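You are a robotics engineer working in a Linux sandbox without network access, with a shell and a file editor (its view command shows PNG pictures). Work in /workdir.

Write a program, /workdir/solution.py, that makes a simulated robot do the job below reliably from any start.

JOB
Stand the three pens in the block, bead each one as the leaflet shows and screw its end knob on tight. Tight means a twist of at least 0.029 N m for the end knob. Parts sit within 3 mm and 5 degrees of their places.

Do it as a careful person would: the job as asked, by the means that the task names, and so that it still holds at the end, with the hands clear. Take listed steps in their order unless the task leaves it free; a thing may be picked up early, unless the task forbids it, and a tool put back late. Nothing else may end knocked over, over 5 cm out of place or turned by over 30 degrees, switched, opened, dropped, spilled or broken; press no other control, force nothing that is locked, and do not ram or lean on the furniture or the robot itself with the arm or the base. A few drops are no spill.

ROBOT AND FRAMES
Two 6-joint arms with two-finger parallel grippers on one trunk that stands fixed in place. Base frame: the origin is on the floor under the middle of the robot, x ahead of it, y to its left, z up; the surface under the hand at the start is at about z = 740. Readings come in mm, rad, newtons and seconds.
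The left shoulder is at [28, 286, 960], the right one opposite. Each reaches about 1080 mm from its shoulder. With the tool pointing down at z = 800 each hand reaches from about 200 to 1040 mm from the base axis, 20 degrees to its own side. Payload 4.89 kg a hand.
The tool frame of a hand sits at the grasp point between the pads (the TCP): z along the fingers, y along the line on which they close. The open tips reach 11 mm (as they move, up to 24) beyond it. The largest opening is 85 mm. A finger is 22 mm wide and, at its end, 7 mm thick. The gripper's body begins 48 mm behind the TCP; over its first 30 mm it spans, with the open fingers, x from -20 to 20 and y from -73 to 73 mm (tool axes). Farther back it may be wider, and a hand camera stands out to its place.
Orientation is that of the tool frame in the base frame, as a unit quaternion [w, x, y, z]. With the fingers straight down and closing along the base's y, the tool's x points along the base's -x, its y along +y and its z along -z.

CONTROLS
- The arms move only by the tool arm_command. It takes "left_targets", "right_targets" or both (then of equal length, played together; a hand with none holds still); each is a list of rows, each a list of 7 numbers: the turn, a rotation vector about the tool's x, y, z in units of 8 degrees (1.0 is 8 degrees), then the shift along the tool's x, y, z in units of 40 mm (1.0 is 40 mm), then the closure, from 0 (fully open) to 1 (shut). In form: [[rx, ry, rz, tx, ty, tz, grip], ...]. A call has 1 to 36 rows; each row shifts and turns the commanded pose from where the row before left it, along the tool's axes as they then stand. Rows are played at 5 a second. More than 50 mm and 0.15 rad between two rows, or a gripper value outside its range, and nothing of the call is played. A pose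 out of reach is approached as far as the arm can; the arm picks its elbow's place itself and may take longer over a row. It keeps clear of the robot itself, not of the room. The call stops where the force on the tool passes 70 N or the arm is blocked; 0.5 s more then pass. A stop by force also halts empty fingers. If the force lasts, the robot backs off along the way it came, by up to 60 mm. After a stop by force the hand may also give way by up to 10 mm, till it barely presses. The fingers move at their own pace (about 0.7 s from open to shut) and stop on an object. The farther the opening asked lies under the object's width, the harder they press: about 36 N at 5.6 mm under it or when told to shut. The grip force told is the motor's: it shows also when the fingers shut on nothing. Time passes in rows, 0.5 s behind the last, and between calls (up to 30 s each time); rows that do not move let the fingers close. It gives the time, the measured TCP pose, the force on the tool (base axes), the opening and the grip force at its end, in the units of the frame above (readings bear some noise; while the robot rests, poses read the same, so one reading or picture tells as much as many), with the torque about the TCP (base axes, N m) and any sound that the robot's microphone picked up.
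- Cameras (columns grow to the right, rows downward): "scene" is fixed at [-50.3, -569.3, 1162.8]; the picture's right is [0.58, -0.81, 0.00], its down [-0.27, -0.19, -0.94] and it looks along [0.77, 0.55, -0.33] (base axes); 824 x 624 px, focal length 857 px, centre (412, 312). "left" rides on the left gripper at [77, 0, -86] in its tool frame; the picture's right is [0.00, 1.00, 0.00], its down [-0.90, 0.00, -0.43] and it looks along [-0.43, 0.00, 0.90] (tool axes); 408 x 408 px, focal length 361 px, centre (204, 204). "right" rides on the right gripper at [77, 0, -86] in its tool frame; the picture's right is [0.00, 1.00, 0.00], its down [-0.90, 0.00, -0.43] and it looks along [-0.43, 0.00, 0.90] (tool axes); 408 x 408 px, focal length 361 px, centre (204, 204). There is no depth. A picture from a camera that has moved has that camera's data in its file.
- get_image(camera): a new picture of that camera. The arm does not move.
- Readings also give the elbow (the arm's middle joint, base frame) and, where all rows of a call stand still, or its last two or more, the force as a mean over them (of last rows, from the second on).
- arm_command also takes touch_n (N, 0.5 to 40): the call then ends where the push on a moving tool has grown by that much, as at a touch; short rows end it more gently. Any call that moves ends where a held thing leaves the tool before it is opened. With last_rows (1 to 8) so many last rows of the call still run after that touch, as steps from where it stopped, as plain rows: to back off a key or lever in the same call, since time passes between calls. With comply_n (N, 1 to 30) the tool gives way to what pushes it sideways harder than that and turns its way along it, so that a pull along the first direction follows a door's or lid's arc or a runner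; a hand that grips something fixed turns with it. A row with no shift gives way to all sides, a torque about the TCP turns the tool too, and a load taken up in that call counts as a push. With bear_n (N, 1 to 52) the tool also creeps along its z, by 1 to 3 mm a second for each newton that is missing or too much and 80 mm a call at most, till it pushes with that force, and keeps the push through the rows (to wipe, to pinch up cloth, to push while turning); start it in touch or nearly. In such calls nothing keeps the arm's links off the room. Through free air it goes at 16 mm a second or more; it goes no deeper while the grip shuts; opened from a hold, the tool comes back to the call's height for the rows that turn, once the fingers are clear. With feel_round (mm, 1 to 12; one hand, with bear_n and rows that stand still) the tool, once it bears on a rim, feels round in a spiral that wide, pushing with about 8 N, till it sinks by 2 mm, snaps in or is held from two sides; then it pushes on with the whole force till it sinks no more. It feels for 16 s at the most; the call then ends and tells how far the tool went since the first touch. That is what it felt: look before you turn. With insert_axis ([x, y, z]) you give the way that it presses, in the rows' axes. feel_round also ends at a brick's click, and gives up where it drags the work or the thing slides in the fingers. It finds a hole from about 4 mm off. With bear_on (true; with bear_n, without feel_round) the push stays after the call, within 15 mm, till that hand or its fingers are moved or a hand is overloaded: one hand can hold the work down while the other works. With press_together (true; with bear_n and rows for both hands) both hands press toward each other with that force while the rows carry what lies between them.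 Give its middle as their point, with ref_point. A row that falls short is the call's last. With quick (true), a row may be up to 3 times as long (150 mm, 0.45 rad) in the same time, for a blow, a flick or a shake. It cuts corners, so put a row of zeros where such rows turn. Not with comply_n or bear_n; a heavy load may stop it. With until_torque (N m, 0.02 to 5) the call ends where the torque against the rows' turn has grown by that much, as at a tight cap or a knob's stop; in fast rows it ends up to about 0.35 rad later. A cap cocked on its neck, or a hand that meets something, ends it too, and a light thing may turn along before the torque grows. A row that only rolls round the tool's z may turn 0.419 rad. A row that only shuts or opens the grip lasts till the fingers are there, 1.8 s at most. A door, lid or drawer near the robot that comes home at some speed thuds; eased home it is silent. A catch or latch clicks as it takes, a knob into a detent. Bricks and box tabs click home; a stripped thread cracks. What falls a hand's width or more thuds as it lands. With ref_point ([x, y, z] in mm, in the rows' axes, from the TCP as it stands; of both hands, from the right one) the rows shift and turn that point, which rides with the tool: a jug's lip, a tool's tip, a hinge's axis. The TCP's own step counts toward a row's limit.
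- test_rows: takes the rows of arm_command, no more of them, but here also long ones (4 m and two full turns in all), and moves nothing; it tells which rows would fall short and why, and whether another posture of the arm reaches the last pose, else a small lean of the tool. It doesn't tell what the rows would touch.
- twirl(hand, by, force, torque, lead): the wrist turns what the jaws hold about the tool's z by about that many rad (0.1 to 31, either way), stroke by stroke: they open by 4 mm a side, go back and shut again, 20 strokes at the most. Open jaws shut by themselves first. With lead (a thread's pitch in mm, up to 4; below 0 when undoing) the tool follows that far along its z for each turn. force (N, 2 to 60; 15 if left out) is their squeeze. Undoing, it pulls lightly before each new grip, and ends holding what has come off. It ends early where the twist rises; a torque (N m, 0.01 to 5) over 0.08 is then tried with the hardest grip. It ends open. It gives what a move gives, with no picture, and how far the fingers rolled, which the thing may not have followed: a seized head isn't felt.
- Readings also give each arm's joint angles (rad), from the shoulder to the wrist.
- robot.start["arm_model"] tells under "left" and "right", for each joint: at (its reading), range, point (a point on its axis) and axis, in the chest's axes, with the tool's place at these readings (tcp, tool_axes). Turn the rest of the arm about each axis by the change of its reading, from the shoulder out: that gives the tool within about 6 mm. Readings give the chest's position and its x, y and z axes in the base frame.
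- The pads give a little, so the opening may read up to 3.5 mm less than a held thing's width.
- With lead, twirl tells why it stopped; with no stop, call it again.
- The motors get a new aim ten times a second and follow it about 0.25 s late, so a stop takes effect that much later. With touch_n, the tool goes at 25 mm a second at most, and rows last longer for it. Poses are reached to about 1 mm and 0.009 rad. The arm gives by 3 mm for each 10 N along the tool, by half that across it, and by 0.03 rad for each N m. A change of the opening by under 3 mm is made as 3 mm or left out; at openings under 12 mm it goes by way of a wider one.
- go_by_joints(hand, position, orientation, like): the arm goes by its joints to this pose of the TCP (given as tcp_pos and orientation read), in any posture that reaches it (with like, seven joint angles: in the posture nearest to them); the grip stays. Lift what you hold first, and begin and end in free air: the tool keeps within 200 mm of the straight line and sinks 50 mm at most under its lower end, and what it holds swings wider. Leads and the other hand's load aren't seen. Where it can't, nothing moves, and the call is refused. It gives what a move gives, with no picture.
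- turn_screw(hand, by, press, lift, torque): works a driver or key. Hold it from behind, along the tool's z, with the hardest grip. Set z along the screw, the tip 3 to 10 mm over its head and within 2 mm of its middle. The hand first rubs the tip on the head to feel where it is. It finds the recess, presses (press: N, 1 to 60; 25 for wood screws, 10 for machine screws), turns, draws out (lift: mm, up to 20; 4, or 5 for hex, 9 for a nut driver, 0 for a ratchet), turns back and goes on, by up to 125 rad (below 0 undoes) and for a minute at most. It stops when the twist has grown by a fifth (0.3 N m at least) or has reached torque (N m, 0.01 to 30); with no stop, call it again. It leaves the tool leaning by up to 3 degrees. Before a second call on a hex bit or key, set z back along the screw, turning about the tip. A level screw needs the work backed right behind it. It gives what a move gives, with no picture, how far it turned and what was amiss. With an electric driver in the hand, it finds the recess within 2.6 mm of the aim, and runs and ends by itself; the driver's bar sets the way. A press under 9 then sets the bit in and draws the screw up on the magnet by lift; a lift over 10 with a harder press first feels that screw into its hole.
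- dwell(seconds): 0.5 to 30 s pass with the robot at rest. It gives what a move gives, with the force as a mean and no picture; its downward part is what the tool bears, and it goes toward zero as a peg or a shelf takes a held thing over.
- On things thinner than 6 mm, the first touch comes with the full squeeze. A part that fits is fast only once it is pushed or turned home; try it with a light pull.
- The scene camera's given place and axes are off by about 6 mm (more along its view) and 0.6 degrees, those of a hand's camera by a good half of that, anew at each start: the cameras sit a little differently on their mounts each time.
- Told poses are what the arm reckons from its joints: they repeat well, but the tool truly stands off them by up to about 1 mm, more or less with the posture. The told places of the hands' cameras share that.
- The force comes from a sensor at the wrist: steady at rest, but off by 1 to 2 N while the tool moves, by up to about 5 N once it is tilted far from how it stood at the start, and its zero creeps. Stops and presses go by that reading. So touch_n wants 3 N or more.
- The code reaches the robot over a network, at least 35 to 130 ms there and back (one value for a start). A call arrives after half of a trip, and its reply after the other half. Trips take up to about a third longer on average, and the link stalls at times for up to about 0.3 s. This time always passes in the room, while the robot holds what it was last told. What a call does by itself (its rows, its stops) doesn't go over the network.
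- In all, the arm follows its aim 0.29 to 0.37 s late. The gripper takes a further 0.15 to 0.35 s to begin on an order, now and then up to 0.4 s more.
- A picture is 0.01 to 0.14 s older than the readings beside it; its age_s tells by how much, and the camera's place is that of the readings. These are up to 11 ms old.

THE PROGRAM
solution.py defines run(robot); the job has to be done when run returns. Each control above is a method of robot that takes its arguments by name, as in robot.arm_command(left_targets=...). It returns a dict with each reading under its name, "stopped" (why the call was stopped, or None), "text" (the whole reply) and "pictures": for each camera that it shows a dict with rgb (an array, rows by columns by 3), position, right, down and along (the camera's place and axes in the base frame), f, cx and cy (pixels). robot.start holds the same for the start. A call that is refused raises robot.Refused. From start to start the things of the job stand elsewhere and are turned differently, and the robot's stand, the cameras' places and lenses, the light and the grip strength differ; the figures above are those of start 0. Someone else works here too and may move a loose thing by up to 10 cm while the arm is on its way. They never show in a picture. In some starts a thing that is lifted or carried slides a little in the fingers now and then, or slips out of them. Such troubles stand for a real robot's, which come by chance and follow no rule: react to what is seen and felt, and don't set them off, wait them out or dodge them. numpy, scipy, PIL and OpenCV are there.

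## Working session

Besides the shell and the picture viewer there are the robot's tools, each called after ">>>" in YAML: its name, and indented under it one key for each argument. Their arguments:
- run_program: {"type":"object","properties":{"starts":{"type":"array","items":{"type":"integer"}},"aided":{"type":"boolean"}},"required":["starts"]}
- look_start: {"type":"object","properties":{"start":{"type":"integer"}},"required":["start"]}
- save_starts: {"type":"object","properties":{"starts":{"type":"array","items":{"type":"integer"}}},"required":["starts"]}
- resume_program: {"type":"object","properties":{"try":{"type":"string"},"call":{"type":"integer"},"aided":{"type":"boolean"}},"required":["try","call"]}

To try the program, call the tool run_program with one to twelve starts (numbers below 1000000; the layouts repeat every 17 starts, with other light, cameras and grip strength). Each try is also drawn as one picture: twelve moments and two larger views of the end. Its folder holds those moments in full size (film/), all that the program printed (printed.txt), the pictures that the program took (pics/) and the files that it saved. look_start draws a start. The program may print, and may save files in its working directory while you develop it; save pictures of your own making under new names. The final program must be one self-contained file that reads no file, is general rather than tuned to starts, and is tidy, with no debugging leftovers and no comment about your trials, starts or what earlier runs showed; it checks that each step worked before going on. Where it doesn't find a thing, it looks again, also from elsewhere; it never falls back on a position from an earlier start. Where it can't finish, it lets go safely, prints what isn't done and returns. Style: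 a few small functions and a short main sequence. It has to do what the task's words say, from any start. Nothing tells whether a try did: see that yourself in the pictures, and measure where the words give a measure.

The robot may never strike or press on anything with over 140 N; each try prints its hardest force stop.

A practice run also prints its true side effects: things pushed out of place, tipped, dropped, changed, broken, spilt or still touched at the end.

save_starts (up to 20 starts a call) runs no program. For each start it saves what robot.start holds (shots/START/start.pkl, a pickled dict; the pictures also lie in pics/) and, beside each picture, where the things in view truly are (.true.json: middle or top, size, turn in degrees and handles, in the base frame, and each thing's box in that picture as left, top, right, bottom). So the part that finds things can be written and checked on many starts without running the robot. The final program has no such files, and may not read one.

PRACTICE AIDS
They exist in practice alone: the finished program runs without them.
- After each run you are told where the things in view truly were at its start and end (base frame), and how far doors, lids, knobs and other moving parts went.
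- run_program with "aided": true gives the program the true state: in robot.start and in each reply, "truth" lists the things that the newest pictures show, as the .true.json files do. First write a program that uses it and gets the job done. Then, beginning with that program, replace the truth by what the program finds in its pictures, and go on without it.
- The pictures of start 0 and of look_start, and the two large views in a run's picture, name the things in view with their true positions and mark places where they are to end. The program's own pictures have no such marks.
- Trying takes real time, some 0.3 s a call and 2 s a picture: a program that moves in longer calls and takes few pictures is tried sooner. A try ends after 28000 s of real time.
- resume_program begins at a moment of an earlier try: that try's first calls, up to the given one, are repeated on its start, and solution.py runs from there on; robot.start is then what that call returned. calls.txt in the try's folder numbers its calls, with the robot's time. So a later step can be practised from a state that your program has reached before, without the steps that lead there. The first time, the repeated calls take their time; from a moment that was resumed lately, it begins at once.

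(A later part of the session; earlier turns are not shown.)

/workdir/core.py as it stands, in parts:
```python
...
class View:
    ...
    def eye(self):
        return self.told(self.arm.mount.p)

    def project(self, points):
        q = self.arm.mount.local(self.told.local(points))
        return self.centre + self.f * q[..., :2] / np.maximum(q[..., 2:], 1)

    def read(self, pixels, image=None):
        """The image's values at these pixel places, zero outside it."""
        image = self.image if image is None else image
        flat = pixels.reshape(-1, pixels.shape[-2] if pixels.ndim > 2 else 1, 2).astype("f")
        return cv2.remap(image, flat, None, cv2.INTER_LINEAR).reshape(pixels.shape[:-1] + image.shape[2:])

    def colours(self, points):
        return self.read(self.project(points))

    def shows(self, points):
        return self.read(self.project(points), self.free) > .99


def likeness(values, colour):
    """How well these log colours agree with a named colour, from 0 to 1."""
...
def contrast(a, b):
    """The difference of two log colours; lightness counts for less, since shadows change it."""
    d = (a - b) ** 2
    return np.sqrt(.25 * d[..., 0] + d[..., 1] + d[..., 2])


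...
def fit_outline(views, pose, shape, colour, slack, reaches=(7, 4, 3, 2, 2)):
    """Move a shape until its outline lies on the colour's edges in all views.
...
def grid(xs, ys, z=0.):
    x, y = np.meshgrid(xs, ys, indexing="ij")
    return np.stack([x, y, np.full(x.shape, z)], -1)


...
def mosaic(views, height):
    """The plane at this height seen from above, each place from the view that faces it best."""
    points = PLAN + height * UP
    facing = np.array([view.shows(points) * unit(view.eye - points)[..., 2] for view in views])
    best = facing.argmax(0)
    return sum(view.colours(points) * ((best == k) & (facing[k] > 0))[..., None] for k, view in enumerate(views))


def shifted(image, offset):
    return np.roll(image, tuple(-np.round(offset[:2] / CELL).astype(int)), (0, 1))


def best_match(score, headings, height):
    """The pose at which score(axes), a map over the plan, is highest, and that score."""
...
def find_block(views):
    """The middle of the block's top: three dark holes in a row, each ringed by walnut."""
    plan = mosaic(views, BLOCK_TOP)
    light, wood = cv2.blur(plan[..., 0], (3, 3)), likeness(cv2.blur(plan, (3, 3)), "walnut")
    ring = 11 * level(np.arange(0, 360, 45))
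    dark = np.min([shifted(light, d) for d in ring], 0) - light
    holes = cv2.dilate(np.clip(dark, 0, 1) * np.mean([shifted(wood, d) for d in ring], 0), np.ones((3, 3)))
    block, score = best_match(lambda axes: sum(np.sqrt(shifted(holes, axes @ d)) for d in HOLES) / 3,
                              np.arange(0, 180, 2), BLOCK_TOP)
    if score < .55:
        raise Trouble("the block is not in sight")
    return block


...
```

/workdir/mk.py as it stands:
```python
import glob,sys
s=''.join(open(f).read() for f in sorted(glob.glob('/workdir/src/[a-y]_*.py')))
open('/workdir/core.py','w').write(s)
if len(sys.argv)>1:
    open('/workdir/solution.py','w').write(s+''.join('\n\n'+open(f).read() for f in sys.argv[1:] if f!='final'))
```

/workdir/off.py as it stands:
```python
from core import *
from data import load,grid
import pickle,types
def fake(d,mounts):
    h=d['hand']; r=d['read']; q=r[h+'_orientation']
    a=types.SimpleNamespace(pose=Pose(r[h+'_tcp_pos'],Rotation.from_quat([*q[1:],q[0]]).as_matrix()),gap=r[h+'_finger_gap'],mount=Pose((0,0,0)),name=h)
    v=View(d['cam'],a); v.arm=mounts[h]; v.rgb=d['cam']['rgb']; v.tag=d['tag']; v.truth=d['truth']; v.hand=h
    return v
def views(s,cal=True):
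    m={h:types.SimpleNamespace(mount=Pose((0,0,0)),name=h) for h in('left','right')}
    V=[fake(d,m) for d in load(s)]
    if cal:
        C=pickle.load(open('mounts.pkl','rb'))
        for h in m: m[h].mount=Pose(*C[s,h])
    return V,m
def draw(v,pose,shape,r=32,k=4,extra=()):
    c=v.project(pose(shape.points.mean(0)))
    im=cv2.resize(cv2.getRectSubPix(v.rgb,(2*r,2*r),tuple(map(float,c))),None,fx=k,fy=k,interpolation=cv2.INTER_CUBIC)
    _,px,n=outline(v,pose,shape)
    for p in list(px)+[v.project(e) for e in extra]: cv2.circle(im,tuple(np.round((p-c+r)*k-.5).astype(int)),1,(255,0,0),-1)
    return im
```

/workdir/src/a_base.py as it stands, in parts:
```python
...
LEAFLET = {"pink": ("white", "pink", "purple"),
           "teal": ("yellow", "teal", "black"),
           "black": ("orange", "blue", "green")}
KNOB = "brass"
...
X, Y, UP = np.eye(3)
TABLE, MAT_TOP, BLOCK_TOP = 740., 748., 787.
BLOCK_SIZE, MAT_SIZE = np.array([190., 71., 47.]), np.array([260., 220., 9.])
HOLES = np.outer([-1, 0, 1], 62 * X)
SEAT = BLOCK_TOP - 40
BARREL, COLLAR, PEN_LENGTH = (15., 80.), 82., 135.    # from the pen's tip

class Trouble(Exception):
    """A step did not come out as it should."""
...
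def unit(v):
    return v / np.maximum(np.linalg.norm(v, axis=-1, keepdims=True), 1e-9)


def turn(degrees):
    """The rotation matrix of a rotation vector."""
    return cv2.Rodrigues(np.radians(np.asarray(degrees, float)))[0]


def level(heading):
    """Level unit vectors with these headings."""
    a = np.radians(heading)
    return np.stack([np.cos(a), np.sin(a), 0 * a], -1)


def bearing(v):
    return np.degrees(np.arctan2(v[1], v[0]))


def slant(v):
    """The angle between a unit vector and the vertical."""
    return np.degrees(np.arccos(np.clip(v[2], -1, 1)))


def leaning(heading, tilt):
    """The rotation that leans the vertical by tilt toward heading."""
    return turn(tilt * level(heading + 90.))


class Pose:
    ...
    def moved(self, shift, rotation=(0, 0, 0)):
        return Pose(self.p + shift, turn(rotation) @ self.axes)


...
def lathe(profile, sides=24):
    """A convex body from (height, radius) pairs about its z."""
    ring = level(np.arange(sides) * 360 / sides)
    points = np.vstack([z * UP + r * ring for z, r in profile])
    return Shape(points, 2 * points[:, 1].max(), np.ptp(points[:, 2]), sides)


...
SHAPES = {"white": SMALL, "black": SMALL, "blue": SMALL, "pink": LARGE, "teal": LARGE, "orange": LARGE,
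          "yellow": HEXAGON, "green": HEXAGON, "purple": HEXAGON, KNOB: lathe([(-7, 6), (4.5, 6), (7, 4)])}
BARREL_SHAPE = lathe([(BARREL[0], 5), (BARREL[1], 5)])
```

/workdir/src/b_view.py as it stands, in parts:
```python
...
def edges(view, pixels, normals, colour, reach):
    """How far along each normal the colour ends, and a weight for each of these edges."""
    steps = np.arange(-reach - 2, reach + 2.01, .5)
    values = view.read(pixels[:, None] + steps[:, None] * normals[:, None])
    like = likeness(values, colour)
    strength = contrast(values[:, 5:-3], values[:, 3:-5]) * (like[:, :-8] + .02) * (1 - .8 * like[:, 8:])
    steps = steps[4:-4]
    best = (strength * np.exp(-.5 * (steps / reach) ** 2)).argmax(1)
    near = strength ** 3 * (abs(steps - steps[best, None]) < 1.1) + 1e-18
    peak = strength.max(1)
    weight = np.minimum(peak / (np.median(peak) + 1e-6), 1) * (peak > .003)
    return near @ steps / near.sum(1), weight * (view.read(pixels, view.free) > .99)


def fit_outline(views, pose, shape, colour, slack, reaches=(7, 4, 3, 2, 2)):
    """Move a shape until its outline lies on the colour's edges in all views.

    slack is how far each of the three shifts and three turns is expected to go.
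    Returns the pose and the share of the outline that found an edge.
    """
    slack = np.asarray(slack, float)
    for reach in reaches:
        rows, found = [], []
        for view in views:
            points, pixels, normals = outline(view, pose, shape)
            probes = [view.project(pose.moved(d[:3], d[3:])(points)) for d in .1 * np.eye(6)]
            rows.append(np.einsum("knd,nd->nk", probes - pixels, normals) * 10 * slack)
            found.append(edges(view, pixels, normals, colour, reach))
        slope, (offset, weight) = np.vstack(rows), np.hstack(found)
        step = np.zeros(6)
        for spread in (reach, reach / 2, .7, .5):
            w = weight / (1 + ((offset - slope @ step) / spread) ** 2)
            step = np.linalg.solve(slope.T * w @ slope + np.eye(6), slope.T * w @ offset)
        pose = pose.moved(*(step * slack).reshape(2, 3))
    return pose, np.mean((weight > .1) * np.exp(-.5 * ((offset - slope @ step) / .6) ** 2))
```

View /workdir/v/a.png

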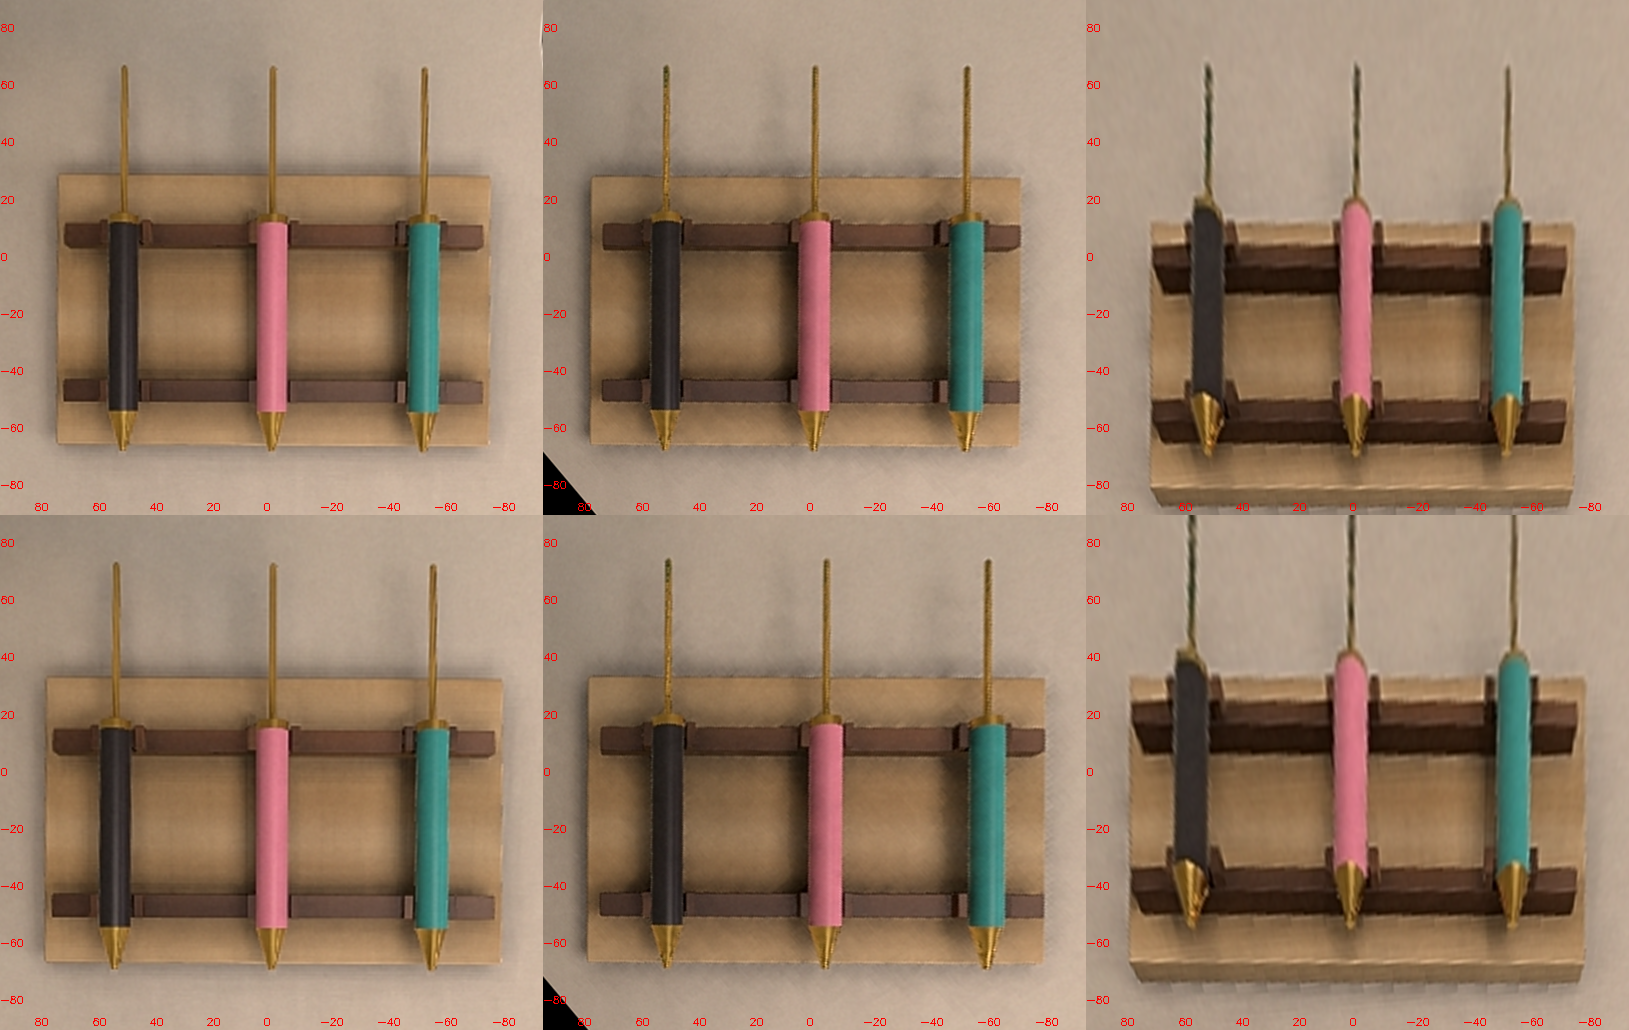

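```bash
cd /workdir && python - <<'E'
import re
p='src/a_base.py'; s=open(p).read()
s=s.replace("np.array([260., 220., 9.])","np.array([270., 230., 9.5])").replace("BARREL, COLLAR, PEN_LENGTH = (15., 80.), 82., 135.","BARREL, COLLAR, PEN_LENGTH = (14., 80.), 82., 135.")
open(p,'w').write(s)
p='src/c_find.py'; s=open(p).read()
s=s.replace("""    holes = cv2.dilate(np.clip(dark, 0, 1) * np.mean([shifted(wood, d) for d in ring], 0), np.ones((3, 3)))
    block, score = best_match(lambda axes: sum(np.sqrt(shifted(holes, axes @ d)) for d in HOLES) / 3,
                              np.arange(0, 180, 2), BLOCK_TOP)
    if score < .55:""","""    holes = np.sqrt(cv2.blur(np.clip(dark, 0, 1.2) * np.mean([shifted(wood, d) for d in ring], 0), (3, 3)))
    block, score = best_match(lambda axes: sum(shifted(holes, axes @ d) for d in HOLES) / 3,
                              np.arange(0, 180, 2), BLOCK_TOP)
    print('block',score)
    if score < .55:""")
s+='''

def heart_side(views, block):
    """The block's pose turned so that the heart faces its -y, which puts the leaflet's left pen at -x."""
    patch = grid(np.linspace(-5, 5, 5), np.linspace(-4, 4, 5)).reshape(-1, 3)[:, [0, 2, 1]] - [0, 35.5, 22]
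    votes = []
    for pose in (block, block.moved(0, 180 * UP)):
        for view in views:
            spots = pose(np.array([patch, patch + 35 * X, patch - 35 * X]))
            if unit(view.eye - spots[0, 0]) @ -pose.y > .2 and view.shows(spots).all():
                heart, *beside = np.median(view.colours(spots)[..., 0], 1)
                votes.append((heart - min(beside) > .45) == (pose is block))
    if len(votes) < 2 or abs(np.mean(votes) - .5) < .2:
        raise Trouble("the block's heart is not in sight")
    return block if np.mean(votes) > .5 else block.moved(0, 180 * UP)


def find_mat(views):
    """The middle of the bead mat's top, from its narrow wooden rim."""
    warmth = mosaic(views, MAT_TOP)[..., 2]
    rim = cv2.blur(np.minimum(cv2.morphologyEx(warmth, cv2.MORPH_TOPHAT, np.ones((6, 6))), .2), (2, 2), anchor=(0, 0))
    marks = [np.array(d) * (MAT_SIZE - 5) / 2 for t in np.linspace(-.9, .9, 9)
             for d in ((t, 1, 0), (t, -1, 0), (1, t, 0), (-1, t, 0))]
    mat, score = best_match(lambda axes: sum(shifted(rim, axes @ d) for d in marks) / len(marks),
                            np.arange(0, 180, 1.5), MAT_TOP)
    print('mat',score)
    if score < .07:
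        raise Trouble("the bead mat is not in sight")
    return mat


def find_barrel(views, colour, height):
    """The middle of a lying pen's barrel as it appears at this height, with its x along the pen."""
    like = cv2.blur(likeness(mosaic(views, height), colour), (3, 3))

    def score(axes):
        line = sum(shifted(like, axes[:, 0] * t) for t in np.linspace(-28, 28, 8)) / 8
        beside = np.maximum(shifted(line, 13 * axes[:, 1]), shifted(line, -13 * axes[:, 1]))
        return line - beside - .15 * (shifted(like, 40 * axes[:, 0]) + shifted(like, -40 * axes[:, 0]))
    barrel, score = best_match(score, np.arange(0, 180, 3), height)
    print('barrel',colour,round(score,2),end=' ')
    if score < .3:
        raise Trouble(f"the {colour} pen is not in sight")
    return barrel


def crossing(eyes, points):
    """The point nearest to the rays from these eyes through these points."""
    across = [np.eye(3) - np.outer(d, d) for d in unit(np.array(points) - eyes)]
    return np.linalg.solve(sum(across), sum(a @ eye for a, eye in zip(across, eyes)))


def pointing(p, z):
    """A pose at p with this z and a level y."""
    return Pose(p, leaning(bearing(z), slant(z)) @ turn(bearing(z) * UP))


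def measure_pen(views, colour, height):
    """A lying pen's pose (at its tip, z toward the rod) from close views."""
    barrels = [find_barrel([view], colour, height) for view in views]
    half, middle = np.ptp(BARREL) / 2, np.mean(BARREL)
    a, b = (crossing([view.eye for view in views], [q.p + s * np.sign(q.x @ barrels[0].x) * q.x for q in barrels])
            for s in (-half, half))
    pen = pointing((a + b) / 2 - middle * unit(b - a), unit(b - a))
    pen, quality = fit_outline(views, pen, BARREL_SHAPE, colour, (5, 5, 5, 5, 5, 5), (12, 8, 6, 4, 3, 2))
    rod = np.outer(np.arange(COLLAR + 15, PEN_LENGTH - 5), UP)
    ways = [pointing(pen.p, pen.z), pointing(pen.p + 2 * middle * pen.z, -pen.z)]
    shine = [sum(np.median(contrast(v.colours(way(rod)), (v.colours(way(rod + 4 * Y)) + v.colours(way(rod - 4 * Y))) / 2))
                 for v in views) for way in ways]
    print('pen',round(quality,2),np.round(shine,2),end=' ')
    if quality < .45 or max(shine) < 1.5 * min(shine):
        raise Trouble(f"the {colour} pen is not seen clearly")
    return ways[np.argmax(shine)]


def blob_map(view, kind):
    """For each pixel, how much it looks like the middle of such a part lying on the table."""
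    pixels = grid(*map(np.arange, view.free.shape))[..., 1::-1]
    rays = np.dstack([(pixels - view.centre) / view.f, np.ones(view.free.shape)]) @ view.told.axes.T
    radius = (SHAPES[kind].width + 1) / 2 * view.f * np.clip(-rays[..., 2:], 0, None) / (view.eye[2] - MAT_TOP)
    like = likeness(view.image, kind).astype("f")
    edge, fill = 0, 0
    for d in level(np.arange(0, 360, 36))[:, :2]:
        inside, outside = pixels + .65 * radius * d, pixels + (1.25 * radius + 1) * d
        edge += np.log(.01 + contrast(view.read(inside), view.read(outside))) / 10
        fill += view.read(inside, like) / 10
    return cv2.dilate(np.exp(edge) * fill ** 2 * view.free, np.ones((5, 5))).astype("f")


def spot(views, kind, ground):
    """Likely places of such a part as (score, place), the best first. ground holds the plan's points."""
    points = ground + 7 * UP
    seen = sum(view.shows(points) for view in views)
    score = sum(view.read(view.project(points), blob_map(view, kind)) for view in views) / (seen + .5)
    score = cv2.GaussianBlur(score, (0, 0), 1)
    peaks = np.flatnonzero((score == cv2.dilate(score, np.ones((11, 11)))) & (score > .01))
    return [(score.flat[k], points.reshape(-1, 3)[k]) for k in sorted(peaks, key=lambda k: -score.flat[k])[:6]]
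'''
open(p,'w').write(s)
E
python mk.py && cat > a.py <<'E'
from off import *
import core,time
for s in range(17):
    V,m=views(s); T={(t['name'],tuple(t['centre'])):t for v in V if v.tag=='over' for t in v.truth}
    blk=[t for t in T.values() if t['name']=='pen block'][0]
    B=Pose([*blk['centre'][:2],787],turn([0,0,blk['yaw']])); O=[v for v in V if v.tag=='over']
    print('--',s); b=find_block(O); print(np.round(b.p-B.p),round((bearing(b.x)-blk['yaw']+90)%180-90))
    try: print('heart',round(bearing(heart_side([v for v in V if v.tag in('over','calib')],B).x)-blk['yaw'])%360)
    except Trouble as e: print(e)
    mat=find_mat(O); print(mat.p,bearing(mat.x))
    for c in LEAFLET:
        try:
            q=find_barrel(O,c,761); p=measure_pen([v for v in V if v.tag=='pens'],c,761); mid=p(67.5*UP)
            t=min(T.values(),key=lambda t:np.linalg.norm(t['centre']-mid)); print(np.round(mid-t['centre'],1),round(bearing(p.z)-t['yaw']-90,1),round(slant(p.z),1))
        except Trouble as e: print(e)
E
time python a.py
```

```text
-- 0
block nan
[-353. -430.    0.] 14
heart 0
mat 0.16766182
[ 554. -222.  748.] 1.5000000000000002
barrel pink 0.94 barrel pink 0.93 barrel pink 0.92 pen 0.77 [0.01 1.08] [-0.6 -0.2 -0.6] -0.4 90.4
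barrel teal 0.89 barrel teal 0.9 barrel teal 0.9 pen 0.76 [0.01 1.11] [-0.4 -0.5 -1.2] -0.6 91.1
barrel black 0.83 barrel black 0.87 barrel black 0.88 pen 0.73 [0.01 1.12] [-0.2 -0.1 -2.4] -0.2 91.2
-- 1
block nan
[-486. -455.    0.] -8
heart 0
mat 0.113080315
[ 724. -266.  748.] 6.000000000000001
barrel pink 0.75 barrel pink 0.83 barrel pink 0.8 pen 0.85 [0.01 0.99] [0.3 0.6 0.7] -0.5 91.3
barrel teal 0.85 barrel teal 0.83 barrel teal 0.83 pen 0.67 [0.02 0.97] [-0.1  0.9 -0.6] -0.8 91.5
barrel black 0.85 barrel black 0.83 barrel black 0.8 pen 0.7 [0.01 1.01] [0.2 0.8 0.3] -0.3 91.0
-- 2
block nan
[-253. -535.    0.] -40
heart 0
mat 0.17000258
[ 536. -216.  748.] 177.0
barrel pink 0.91 barrel pink 0.93 barrel pink 0.93 pen 0.65 [0.86 0.01] [-0.2 -0.8 -1. ] -0.5 93.9
barrel teal 0.87 barrel teal 0.93 barrel teal 0.93 pen 0.8 [1.03 0.01] [-0.2 -0.4  0.1] -0.2 91.0
barrel black 0.76 barrel black 0.91 barrel black 0.94 pen 0.73 [0.99 0.01] [ 0.7 -0.4 -1. ] 0.2 92.0
-- 3
block nan
[-533. -574.    0.] 84
heart 0
mat 0.12795559
[ 702. -166.  748.] 0.0
barrel pink 0.88 barrel pink 0.89 barrel pink 0.85 pen 0.7 [0.02 1.14] [-0.7 -0.4 -1.1] -0.4 91.4
barrel teal 0.86 barrel teal 0.85 barrel teal 0.83 pen 0.81 [0.02 1.16] [-1.  -1.6 -1.3] -0.4 90.8
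barrel black 0.79 barrel black 0.78 barrel black 0.81 pen 0.75 [0.02 1.11] [-0.9 -0.3 -1.8] -0.1 91.8
-- 4
block nan
[-369. -539.    0.] 82
heart 0
mat 0.17019802
[ 654. -170.  748.] 0.0
barrel pink 0.91 barrel pink 0.9 barrel pink 0.91 pen 0.76 [0.01 0.69] [-0.4 -1.3  0.5] -0.6 91.4
barrel teal 0.91 barrel teal 0.92 barrel teal 0.91 pen 0.61 [0.01 0.78] [ 0.  -1.3 -0.5] -0.4 91.0
barrel black 0.86 barrel black 0.89 barrel black 0.89 pen 0.56 [0.01 0.83] [ 0.8 -1.  -1.7] -0.3 90.6
-- 5
block nan
[-460. -563.    0.] -52
heart 0
mat 0.16173618
[ 658. -162.  748.] 177.0
barrel pink 0.95 barrel pink 0.94 barrel pink 0.93 pen 0.77 [1.16 0.02] [ 0.3 -0.6 -1.2] 0.5 90.4
barrel teal 0.91 barrel teal 0.91 barrel teal 0.92 pen 0.82 [1.16 0.02] [ 0.  -0.1 -1.4] 0.1 91.2
barrel black 0.98 barrel black 0.91 barrel black 0.9 pen 0.69 [1.02 0.02] [ 0.1 -0.1 -3.2] 0.7 93.3
-- 6
block nan
[-323. -459.    0.] 58
heart 0
mat 0.17708981
[ 582. -270.  748.] 0.0
barrel pink 0.66 barrel pink 0.72 barrel pink 0.79 pen 0.48 [0.01 0.37] [-0.2  0.8  0. ] -1.2 77.5
barrel teal 0.82 barrel teal 0.91 barrel teal 0.91 pen 0.63 [0.01 0.43] [-0.  -0.6 -1.8] -0.4 90.1
barrel black 0.52 barrel black 0.77 barrel black 0.86 pen 0.55 [0.01 0.51] [ 0.8  1.1 -5.5] 0.5 93.5
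-- 7
block nan
[-458. -523.    0.] 30
heart 0
mat 0.17316489
[ 670. -218.  748.] 4.5
barrel pink 0.91 barrel pink 0.88 barrel pink 0.87 pen 0.76 [0.86 0.01] [-0.1 -1.7 -1.2] -0.4 90.9
barrel teal 0.88 barrel teal 0.88 barrel teal 0.87 pen 0.72 [0.01 0.89] [-0.4 -1.7 -1.1] -0.7 91.4
barrel black 0.81 barrel black 0.84 barrel black 0.86 pen 0.75 [0.02 0.99] [-1.5 -1.2 -2.4] -0.1 91.1
-- 8
block nan
[-314. -362.    0.] 15
heart 0
mat 0.15669052
[ 582. -320.  748.] 0.0
barrel pink 0.85 barrel pink 0.91 barrel pink 0.91 pen 0.76 [1.01 0.01] [-0.1 -0.7  0.1] -0.3 91.7
barrel teal 0.87 barrel teal 0.89 barrel teal 0.9 pen 0.74 [1.06 0.01] [ 0.  -0.6  0. ] -0.2 90.6
barrel black 0.67 barrel black 0.87 barrel black 0.91 pen 0.74 [1.07 0.01] [-0.2 -0.5  0.2] -0.0 90.2
-- 9
block nan
[-364. -433.    0.] 0
the block's heart is not in sight
mat 0.13014364
[ 606. -312.  748.] 175.5
barrel pink 0.9 barrel pink 0.92 barrel pink 0.91 pen 0.82 [0.98 0.01] [-1.4 -0.5 -1.6] 0.0 91.7
barrel teal 0.91 barrel teal 0.9 barrel teal 0.9 pen 0.75 [1.01 0.01] [-1.  -0.7 -1.9] -0.1 91.3
barrel black 0.73 barrel black 0.86 barrel black 0.9 pen 0.62 [0.96 0.01] [-0.7  0.3 -3. ] 0.5 91.4
-- 10
block nan
[-308. -361.    0.] -37
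heart 0
mat 0.15031536
[ 530. -308.  748.] 178.5
barrel pink 0.88 barrel pink 0.88 barrel pink 0.83 pen 0.75 [0.02 0.92] [ 0.6 -0.7  0.5] -0.5 90.4
barrel teal 0.87 barrel teal 0.83 barrel teal 0.78 pen 0.76 [0.02 0.8 ] [ 0.4 -1.4  0.5] -0.6 90.4
barrel black 0.69 barrel black 0.78 barrel black 0.85 pen 0.82 [0.02 0.98] [ 1.3 -0.6  0.7] -0.4 90.3
-- 11
block nan
[-429. -389.    0.] -35
heart 0
mat 0.13277225
[ 682. -314.  748.] 175.5
barrel pink 0.82 barrel pink 0.76 barrel pink 0.78 pen 0.72 [0.01 0.76] [-0.3 -0.4  0. ] 0.2 91.1
barrel teal 0.83 barrel teal 0.84 barrel teal 0.81 pen 0.7 [0.01 0.88] [ 0.1 -0.7 -0.2] 0.5 90.3
barrel black 0.63 barrel black 0.73 barrel black 0.81 pen 0.78 [0.01 0.97] [-0.6 -1.  -1. ] 0.6 91.0
-- 12
block nan
[-383. -481.    0.] 31
heart 0
mat 0.17186448
[ 642. -212.  748.] 3.0000000000000004
barrel pink 0.92 barrel pink 0.92 barrel pink 0.91 pen 0.74 [1.07 0.01] [-0.7  0.6  0.9] -0.7 91.4
barrel teal 0.9 barrel teal 0.88 barrel teal 0.9 pen 0.76 [1.1  0.01] [-0.4  1.1  1.1] -0.7 90.8
barrel black 0.83 barrel black 0.86 barrel black 0.89 pen 0.69 [1.12 0.01] [-0.3  0.4  0.1] -0.4 90.5
-- 13
block nan
[-289. -543.    0.] -18
heart 0
mat 0.17244071
[ 526. -216.  748.] 0.0
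barrel pink 0.85 barrel pink 0.9 barrel pink 0.88 pen 0.76 [0.01 0.8 ] [ 0.2 -1.6 -0.4] -0.5 92.1
barrel teal 0.78 barrel teal 0.86 barrel teal 0.87 pen 0.73 [0.01 0.86] [ 0.2 -0.6  0.2] -0.3 90.6
barrel black 0.84 barrel black 0.85 barrel black 0.89 pen 0.74 [0.01 0.93] [ 0.8 -1.1 -0.7] 0.2 91.5
-- 14
block nan
[-365. -623.    0.] 1
heart 0
mat 0.16971338
[ 566. -110.  748.] 175.5
barrel pink 0.94 barrel pink 0.93 barrel pink 0.93 pen 0.76 [1.12 0.01] [ 0.3  0.9 -0.1] -0.4 91.6
barrel teal 0.9 barrel teal 0.89 barrel teal 0.89 pen 0.76 [0.01 1.13] [0.4 1.  0.4] -0.5 90.9
barrel black 0.82 barrel black 0.84 barrel black 0.9 pen 0.71 [0.01 1.09] [ 0.8  1.1 -1. ] 0.0 92.2
-- 15
block nan
[-388. -549.    0.] -67
heart 0
mat 0.16411267
[ 634. -158.  748.] 178.5
barrel pink 0.95 barrel pink 0.9 barrel pink 0.92 pen 0.77 [0.01 1.15] [ 0.8 -0.1  2.1] -0.3 91.8
barrel teal 0.92 barrel teal 0.89 barrel teal 0.88 pen 0.71 [0.01 1.17] [0.5 0.6 2.8] -0.5 90.9
barrel black 0.91 barrel black 0.85 barrel black 0.89 pen 0.71 [0.01 1.15] [1.3 0.5 1.1] 0.1 91.5
-- 16
block nan
[-453. -401.    0.] -25
heart 0
mat 0.12299
[ 724. -266.  748.] 1.5000000000000002
barrel pink 0.92 barrel pink 0.92 barrel pink 0.92 pen 0.76 [0.69 0.01] [ 1.6 -1.1  0.9] -0.4 91.3
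barrel teal 0.91 barrel teal 0.91 barrel teal 0.91 pen 0.65 [0.74 0.02] [ 1.  -0.7  0.3] -0.3 91.1
barrel black 0.83 barrel black 0.85 barrel black 0.87 pen 0.51 [0.74 0.02] [ 2.  -0.3 -2.5] 0.0 91.2/workdir/core.py:264: RuntimeWarning: invalid value encountered in sqrt
  holes = np.sqrt(cv2.blur(np.clip(dark, 0, 1.2) * np.mean([shifted(wood, d) for d in ring], 0), (3, 3)))

real	0m32.710s
user	0m33.050s
sys	0m0.456s
```

```bash
cd /workdir && python - <<'E'
p='src/c_find.py'; s=open(p).read()
s=s.replace("holes = np.sqrt(cv2.blur(np.clip(dark, 0, 1.2) * np.mean([shifted(wood, d) for d in ring], 0), (3, 3)))","holes = cv2.blur(np.sqrt(np.clip(dark, 0, 1.2) * np.mean([shifted(wood, d) for d in ring], 0)), (3, 3))")
s=s.replace("""    pen, quality = fit_outline(views, pen, BARREL_SHAPE, colour, (5, 5, 5, 5, 5, 5), (12, 8, 6, 4, 3, 2))
    rod = np.outer(np.arange(COLLAR + 15, PEN_LENGTH - 5), UP)
    ways = [pointing(pen.p, pen.z), pointing(pen.p + 2 * middle * pen.z, -pen.z)]
    shine = [sum(np.median(contrast(v.colours(way(rod)), (v.colours(way(rod + 4 * Y)) + v.colours(way(rod - 4 * Y))) / 2))
                 for v in views) for way in ways]
    print('pen',round(quality,2),np.round(shine,2),end=' ')
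    if quality < .45 or max(shine) < 1.5 * min(shine):
        raise Trouble(f"the {colour} pen is not seen clearly")
    return ways[np.argmax(shine)]
""","""    pen, _ = fit_outline(views, pen, [(BARREL_SHAPE, colour)], (3, 3, 3, 2, 2, 2), (10, 6, 4))
    (quality, pen), (other, _) = sorted(
        (fit_outline(views, way, pen_pieces(colour), (3, 3, 3, 2, 2, 2))[::-1]
         for way in (pen, pointing(pen(2 * middle * UP), -pen.z))), key=lambda fit: -fit[0])
    print('pen',round(quality,2),round(other,2),end=' ')
    if quality < .45 or other > .85 * quality:
        raise Trouble(f"the {colour} pen is not seen clearly")
    return pointing(pen.p, pen.z)
""")
s=s.replace('''def measure_pen(''','''def pen_pieces(colour):
    return [(BARREL_SHAPE, colour), (ROD_SHAPE, KNOB), (CONE_SHAPE, KNOB)]


def measure_pen(''')
open(p,'w').write(s)
p='src/a_base.py'; s=open(p).read()
s+='''CONE_SHAPE = lathe([(0, .8), (BARREL[0], 4.6)])
ROD_SHAPE = lathe([(COLLAR + 4, 1.1), (PEN_LENGTH, 1.1)])
'''
open(p,'w').write(s)
p='src/b_view.py'; s=open(p).read()
s=s.replace("def fit_outline(views, pose, shape, colour, slack, reaches=(7, 4, 3, 2, 2)):","def fit_outline(views, pose, pieces, slack, reaches=(7, 4, 3, 2, 2)):")
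s=s.replace("Move a shape until its outline lies on the colour's edges in all views.","Move a body of (shape, colour) pieces until their outlines lie on those colours' edges in all views.")
s=s.replace("        for view in views:\n            points, pixels, normals = outline","        for view, (shape, colour) in product(views, pieces):\n            points, pixels, normals = outline")
s=s.replace("np.minimum(peak / (np.median(peak) + 1e-6), 1) * (peak > .003)","np.minimum(peak / max(np.median(peak), .01), 1)")
s=s.replace("np.mean((weight > .1) * np.exp","np.mean((weight > .15) * np.exp")
open(p,'w').write(s)
E
python mk.py && time python a.py | sed 's/barrel [a-z]* [0-9.]* //g' | tr '\n' '|' | sed 's/-- /\n/g'
```

```text
0|block 0.8918455627616284|[-1.  0.  0.] 0|heart 0|mat 0.16766182|[ 554. -222.  748.] 1.5000000000000002|pen 0.81 0.36 [-0.6 -0.1 -1. ] -0.2 89.9|pen 0.77 0.38 [-0.4 -0.3 -1.2] -0.1 89.7|pen 0.81 0.4 [-0.4 -0.1 -1.7] -0.2 90.3|
1|block 0.6900717338342641|[-62.  -7.   0.] 0|heart 0|mat 0.113080315|[ 724. -266.  748.] 6.000000000000001|pen 0.79 0.39 [0.5 0.9 0.6] -0.2 90.2|pen 0.69 0.34 [0.  1.5 0. ] -0.1 89.7|pen 0.79 0.38 [0.4 0.9 0.9] -0.2 90.0|
2|block 0.8982062101552827|[-1. -1.  0.] 0|heart 0|mat 0.17000258|[ 536. -216.  748.] 177.0|pen 0.69 0.37 [-0.4 -0.5 -0.1] 0.1 89.6|pen 0.74 0.45 [-0.2 -0.3 -0.2] 0.1 89.7|pen 0.73 0.41 [ 0.5 -0.5 -0.1] 0.0 90.1|
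3|block 0.9712883170315055|[-3.  0.  0.] 0|heart 0|mat 0.12795559|[ 702. -166.  748.] 0.0|pen 0.78 0.34 [-0.5 -0.3 -1. ] -0.1 90.1|pen 0.77 0.38 [-0.8 -1.3 -1.1] -0.1 90.1|pen 0.8 0.42 [-0.3 -0.5 -1. ] -0.1 90.5|
4|block 0.9288938799522342|[-1. -1.  0.] 0|heart 0|mat 0.17019802|[ 654. -170.  748.] 0.0|pen 0.76 0.35 [-0.5 -1.   0.1] -0.2 89.8|pen 0.72 0.37 [-0.2 -0.9 -0.1] -0.1 89.5|pen 0.71 0.36 [ 0.4 -1.  -0. ] -0.2 89.6|
5|block 0.9389922052441593|[ 0. -1.  0.] 0|heart 0|mat 0.16173618|[ 658. -162.  748.] 177.0|pen 0.76 0.39 [ 0.3 -0.6 -1.6] 0.2 90.0|pen 0.78 0.44 [ 0.1 -0.1 -1.5] 0.4 89.7|pen 0.76 0.42 [ 0.1 -0.1 -1.9] 0.3 89.7|
6|block 0.7857926734908195|[1. 1. 0.] 2|heart 0|mat 0.17708981|[ 582. -270.  748.] 0.0|pen 0.63 0.28 [-0.6  1.2 -1.7] -0.1 89.7|pen 0.65 0.34 [ 0.2  0.  -2.2] 0.0 89.6|pen 0.71 0.35 [ 0.7  0.9 -2.2] -0.2 89.6|
7|block 0.940298708806473|[-2. -3.  0.] 2|heart 0|mat 0.17316489|[ 670. -218.  748.] 4.5|pen 0.67 0.35 [ 0.1 -1.2 -1.6] -0.3 89.8|pen 0.64 0.37 [ 0.2 -1.4 -1.6] -0.2 89.6|pen 0.7 0.41 [-0.2 -1.  -2.1] -0.4 90.0|
8|block 0.9265658027783571|[ 0. -2.  0.] 1|heart 0|mat 0.15669052|[ 582. -320.  748.] 0.0|pen 0.76 0.39 [-0.1 -0.5 -0.2] -0.0 89.4|pen 0.68 0.4 [-0.  -0.6 -0.5] 0.1 89.2|pen 0.78 0.42 [-0.4 -0.5  0.3] -0.1 89.6|
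9|block 0.9072266062299853|[ 0. -1.  0.] 0|the block's heart is not in sight|mat 0.13014364|[ 606. -312.  748.] 175.5|pen 0.82 0.37 [-1.7 -0.5 -1.4] 0.4 90.4|pen 0.77 0.4 [-1.3 -0.7 -1.9] 0.4 89.9|pen 0.76 0.39 [-0.9 -0.  -1.4] 0.5 90.1|
10|block 0.8990862735991864|[0. 1. 0.] -1|heart 0|mat 0.15031536|[ 530. -308.  748.] 178.5|pen 0.75 0.34 [ 0.9 -0.6  0.5] -0.3 90.1|pen 0.74 0.35 [ 0.4 -1.   0.1] -0.2 89.9|pen 0.8 0.41 [ 1.5 -0.5  0.8] -0.3 90.3|
11|block 0.9832785137692022|[ 1. -1.  0.] 1|heart 0|mat 0.13277225|[ 682. -314.  748.] 175.5|pen 0.75 0.34 [-0.1 -0.  -0.3] 0.5 89.8|pen 0.73 0.37 [ 0.4 -0.4 -0.2] 0.7 89.8|pen 0.77 0.41 [ 0.  -1.1 -0.4] 0.6 89.9|
12|block 0.9649017978950085|[-1.  1.  0.] -1|heart 0|mat 0.17186448|[ 642. -212.  748.] 3.0000000000000004|pen 0.68 0.39 [-0.3  0.9  0.5] -0.5 89.5|pen 0.66 0.39 [0.1 1.3 0.7] -0.4 89.6|pen 0.67 0.39 [0.3 0.6 0.5] -0.6 89.8|
13|block 0.8659389800448488|[ 1. -1.  0.] -2|heart 0|mat 0.17244071|[ 526. -216.  748.] 0.0|pen 0.81 0.38 [ 0.2 -1.2  0.1] -0.1 90.2|pen 0.75 0.4 [ 0.1 -0.3  0. ] -0.0 89.7|pen 0.8 0.41 [ 0.9 -1.2  0.2] -0.1 89.9|
14|block 0.88407389466699|[1. 1. 0.] 1|heart 0|mat 0.16971338|[ 566. -110.  748.] 175.5|pen 0.76 0.4 [ 0.3  1.  -0.2] -0.1 88.9|pen 0.7 0.4 [0.5 1.1 0.2] -0.2 89.6|pen 0.78 0.41 [0.8 0.9 0.2] -0.3 89.7|
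15|block 0.9301483424300431|[ 0. -1.  0.] 1|heart 0|mat 0.16411267|[ 634. -158.  748.] 178.5|pen 0.82 0.41 [ 0.9 -0.   2.6] -0.0 90.3|pen 0.75 0.4 [0.3 0.6 2.5] 0.0 89.7|pen 0.79 0.4 [1.1 0.3 2.3] 0.0 90.6|
16|block 0.9411745240251884|[ 1. -1.  0.] -1|heart 0|mat 0.12299|[ 724. -266.  748.] 1.5000000000000002|pen 0.77 0.36 [ 1.5 -1.   0.6] 0.0 90.1|pen 0.72 0.37 [ 0.6 -0.7  0.8] 0.0 90.1|pen 0.69 0.31 [ 1.8 -0.6  0.2] 0.1 90.1|
real	0m33.120s
user	0m33.440s
sys	0m0.494s
```

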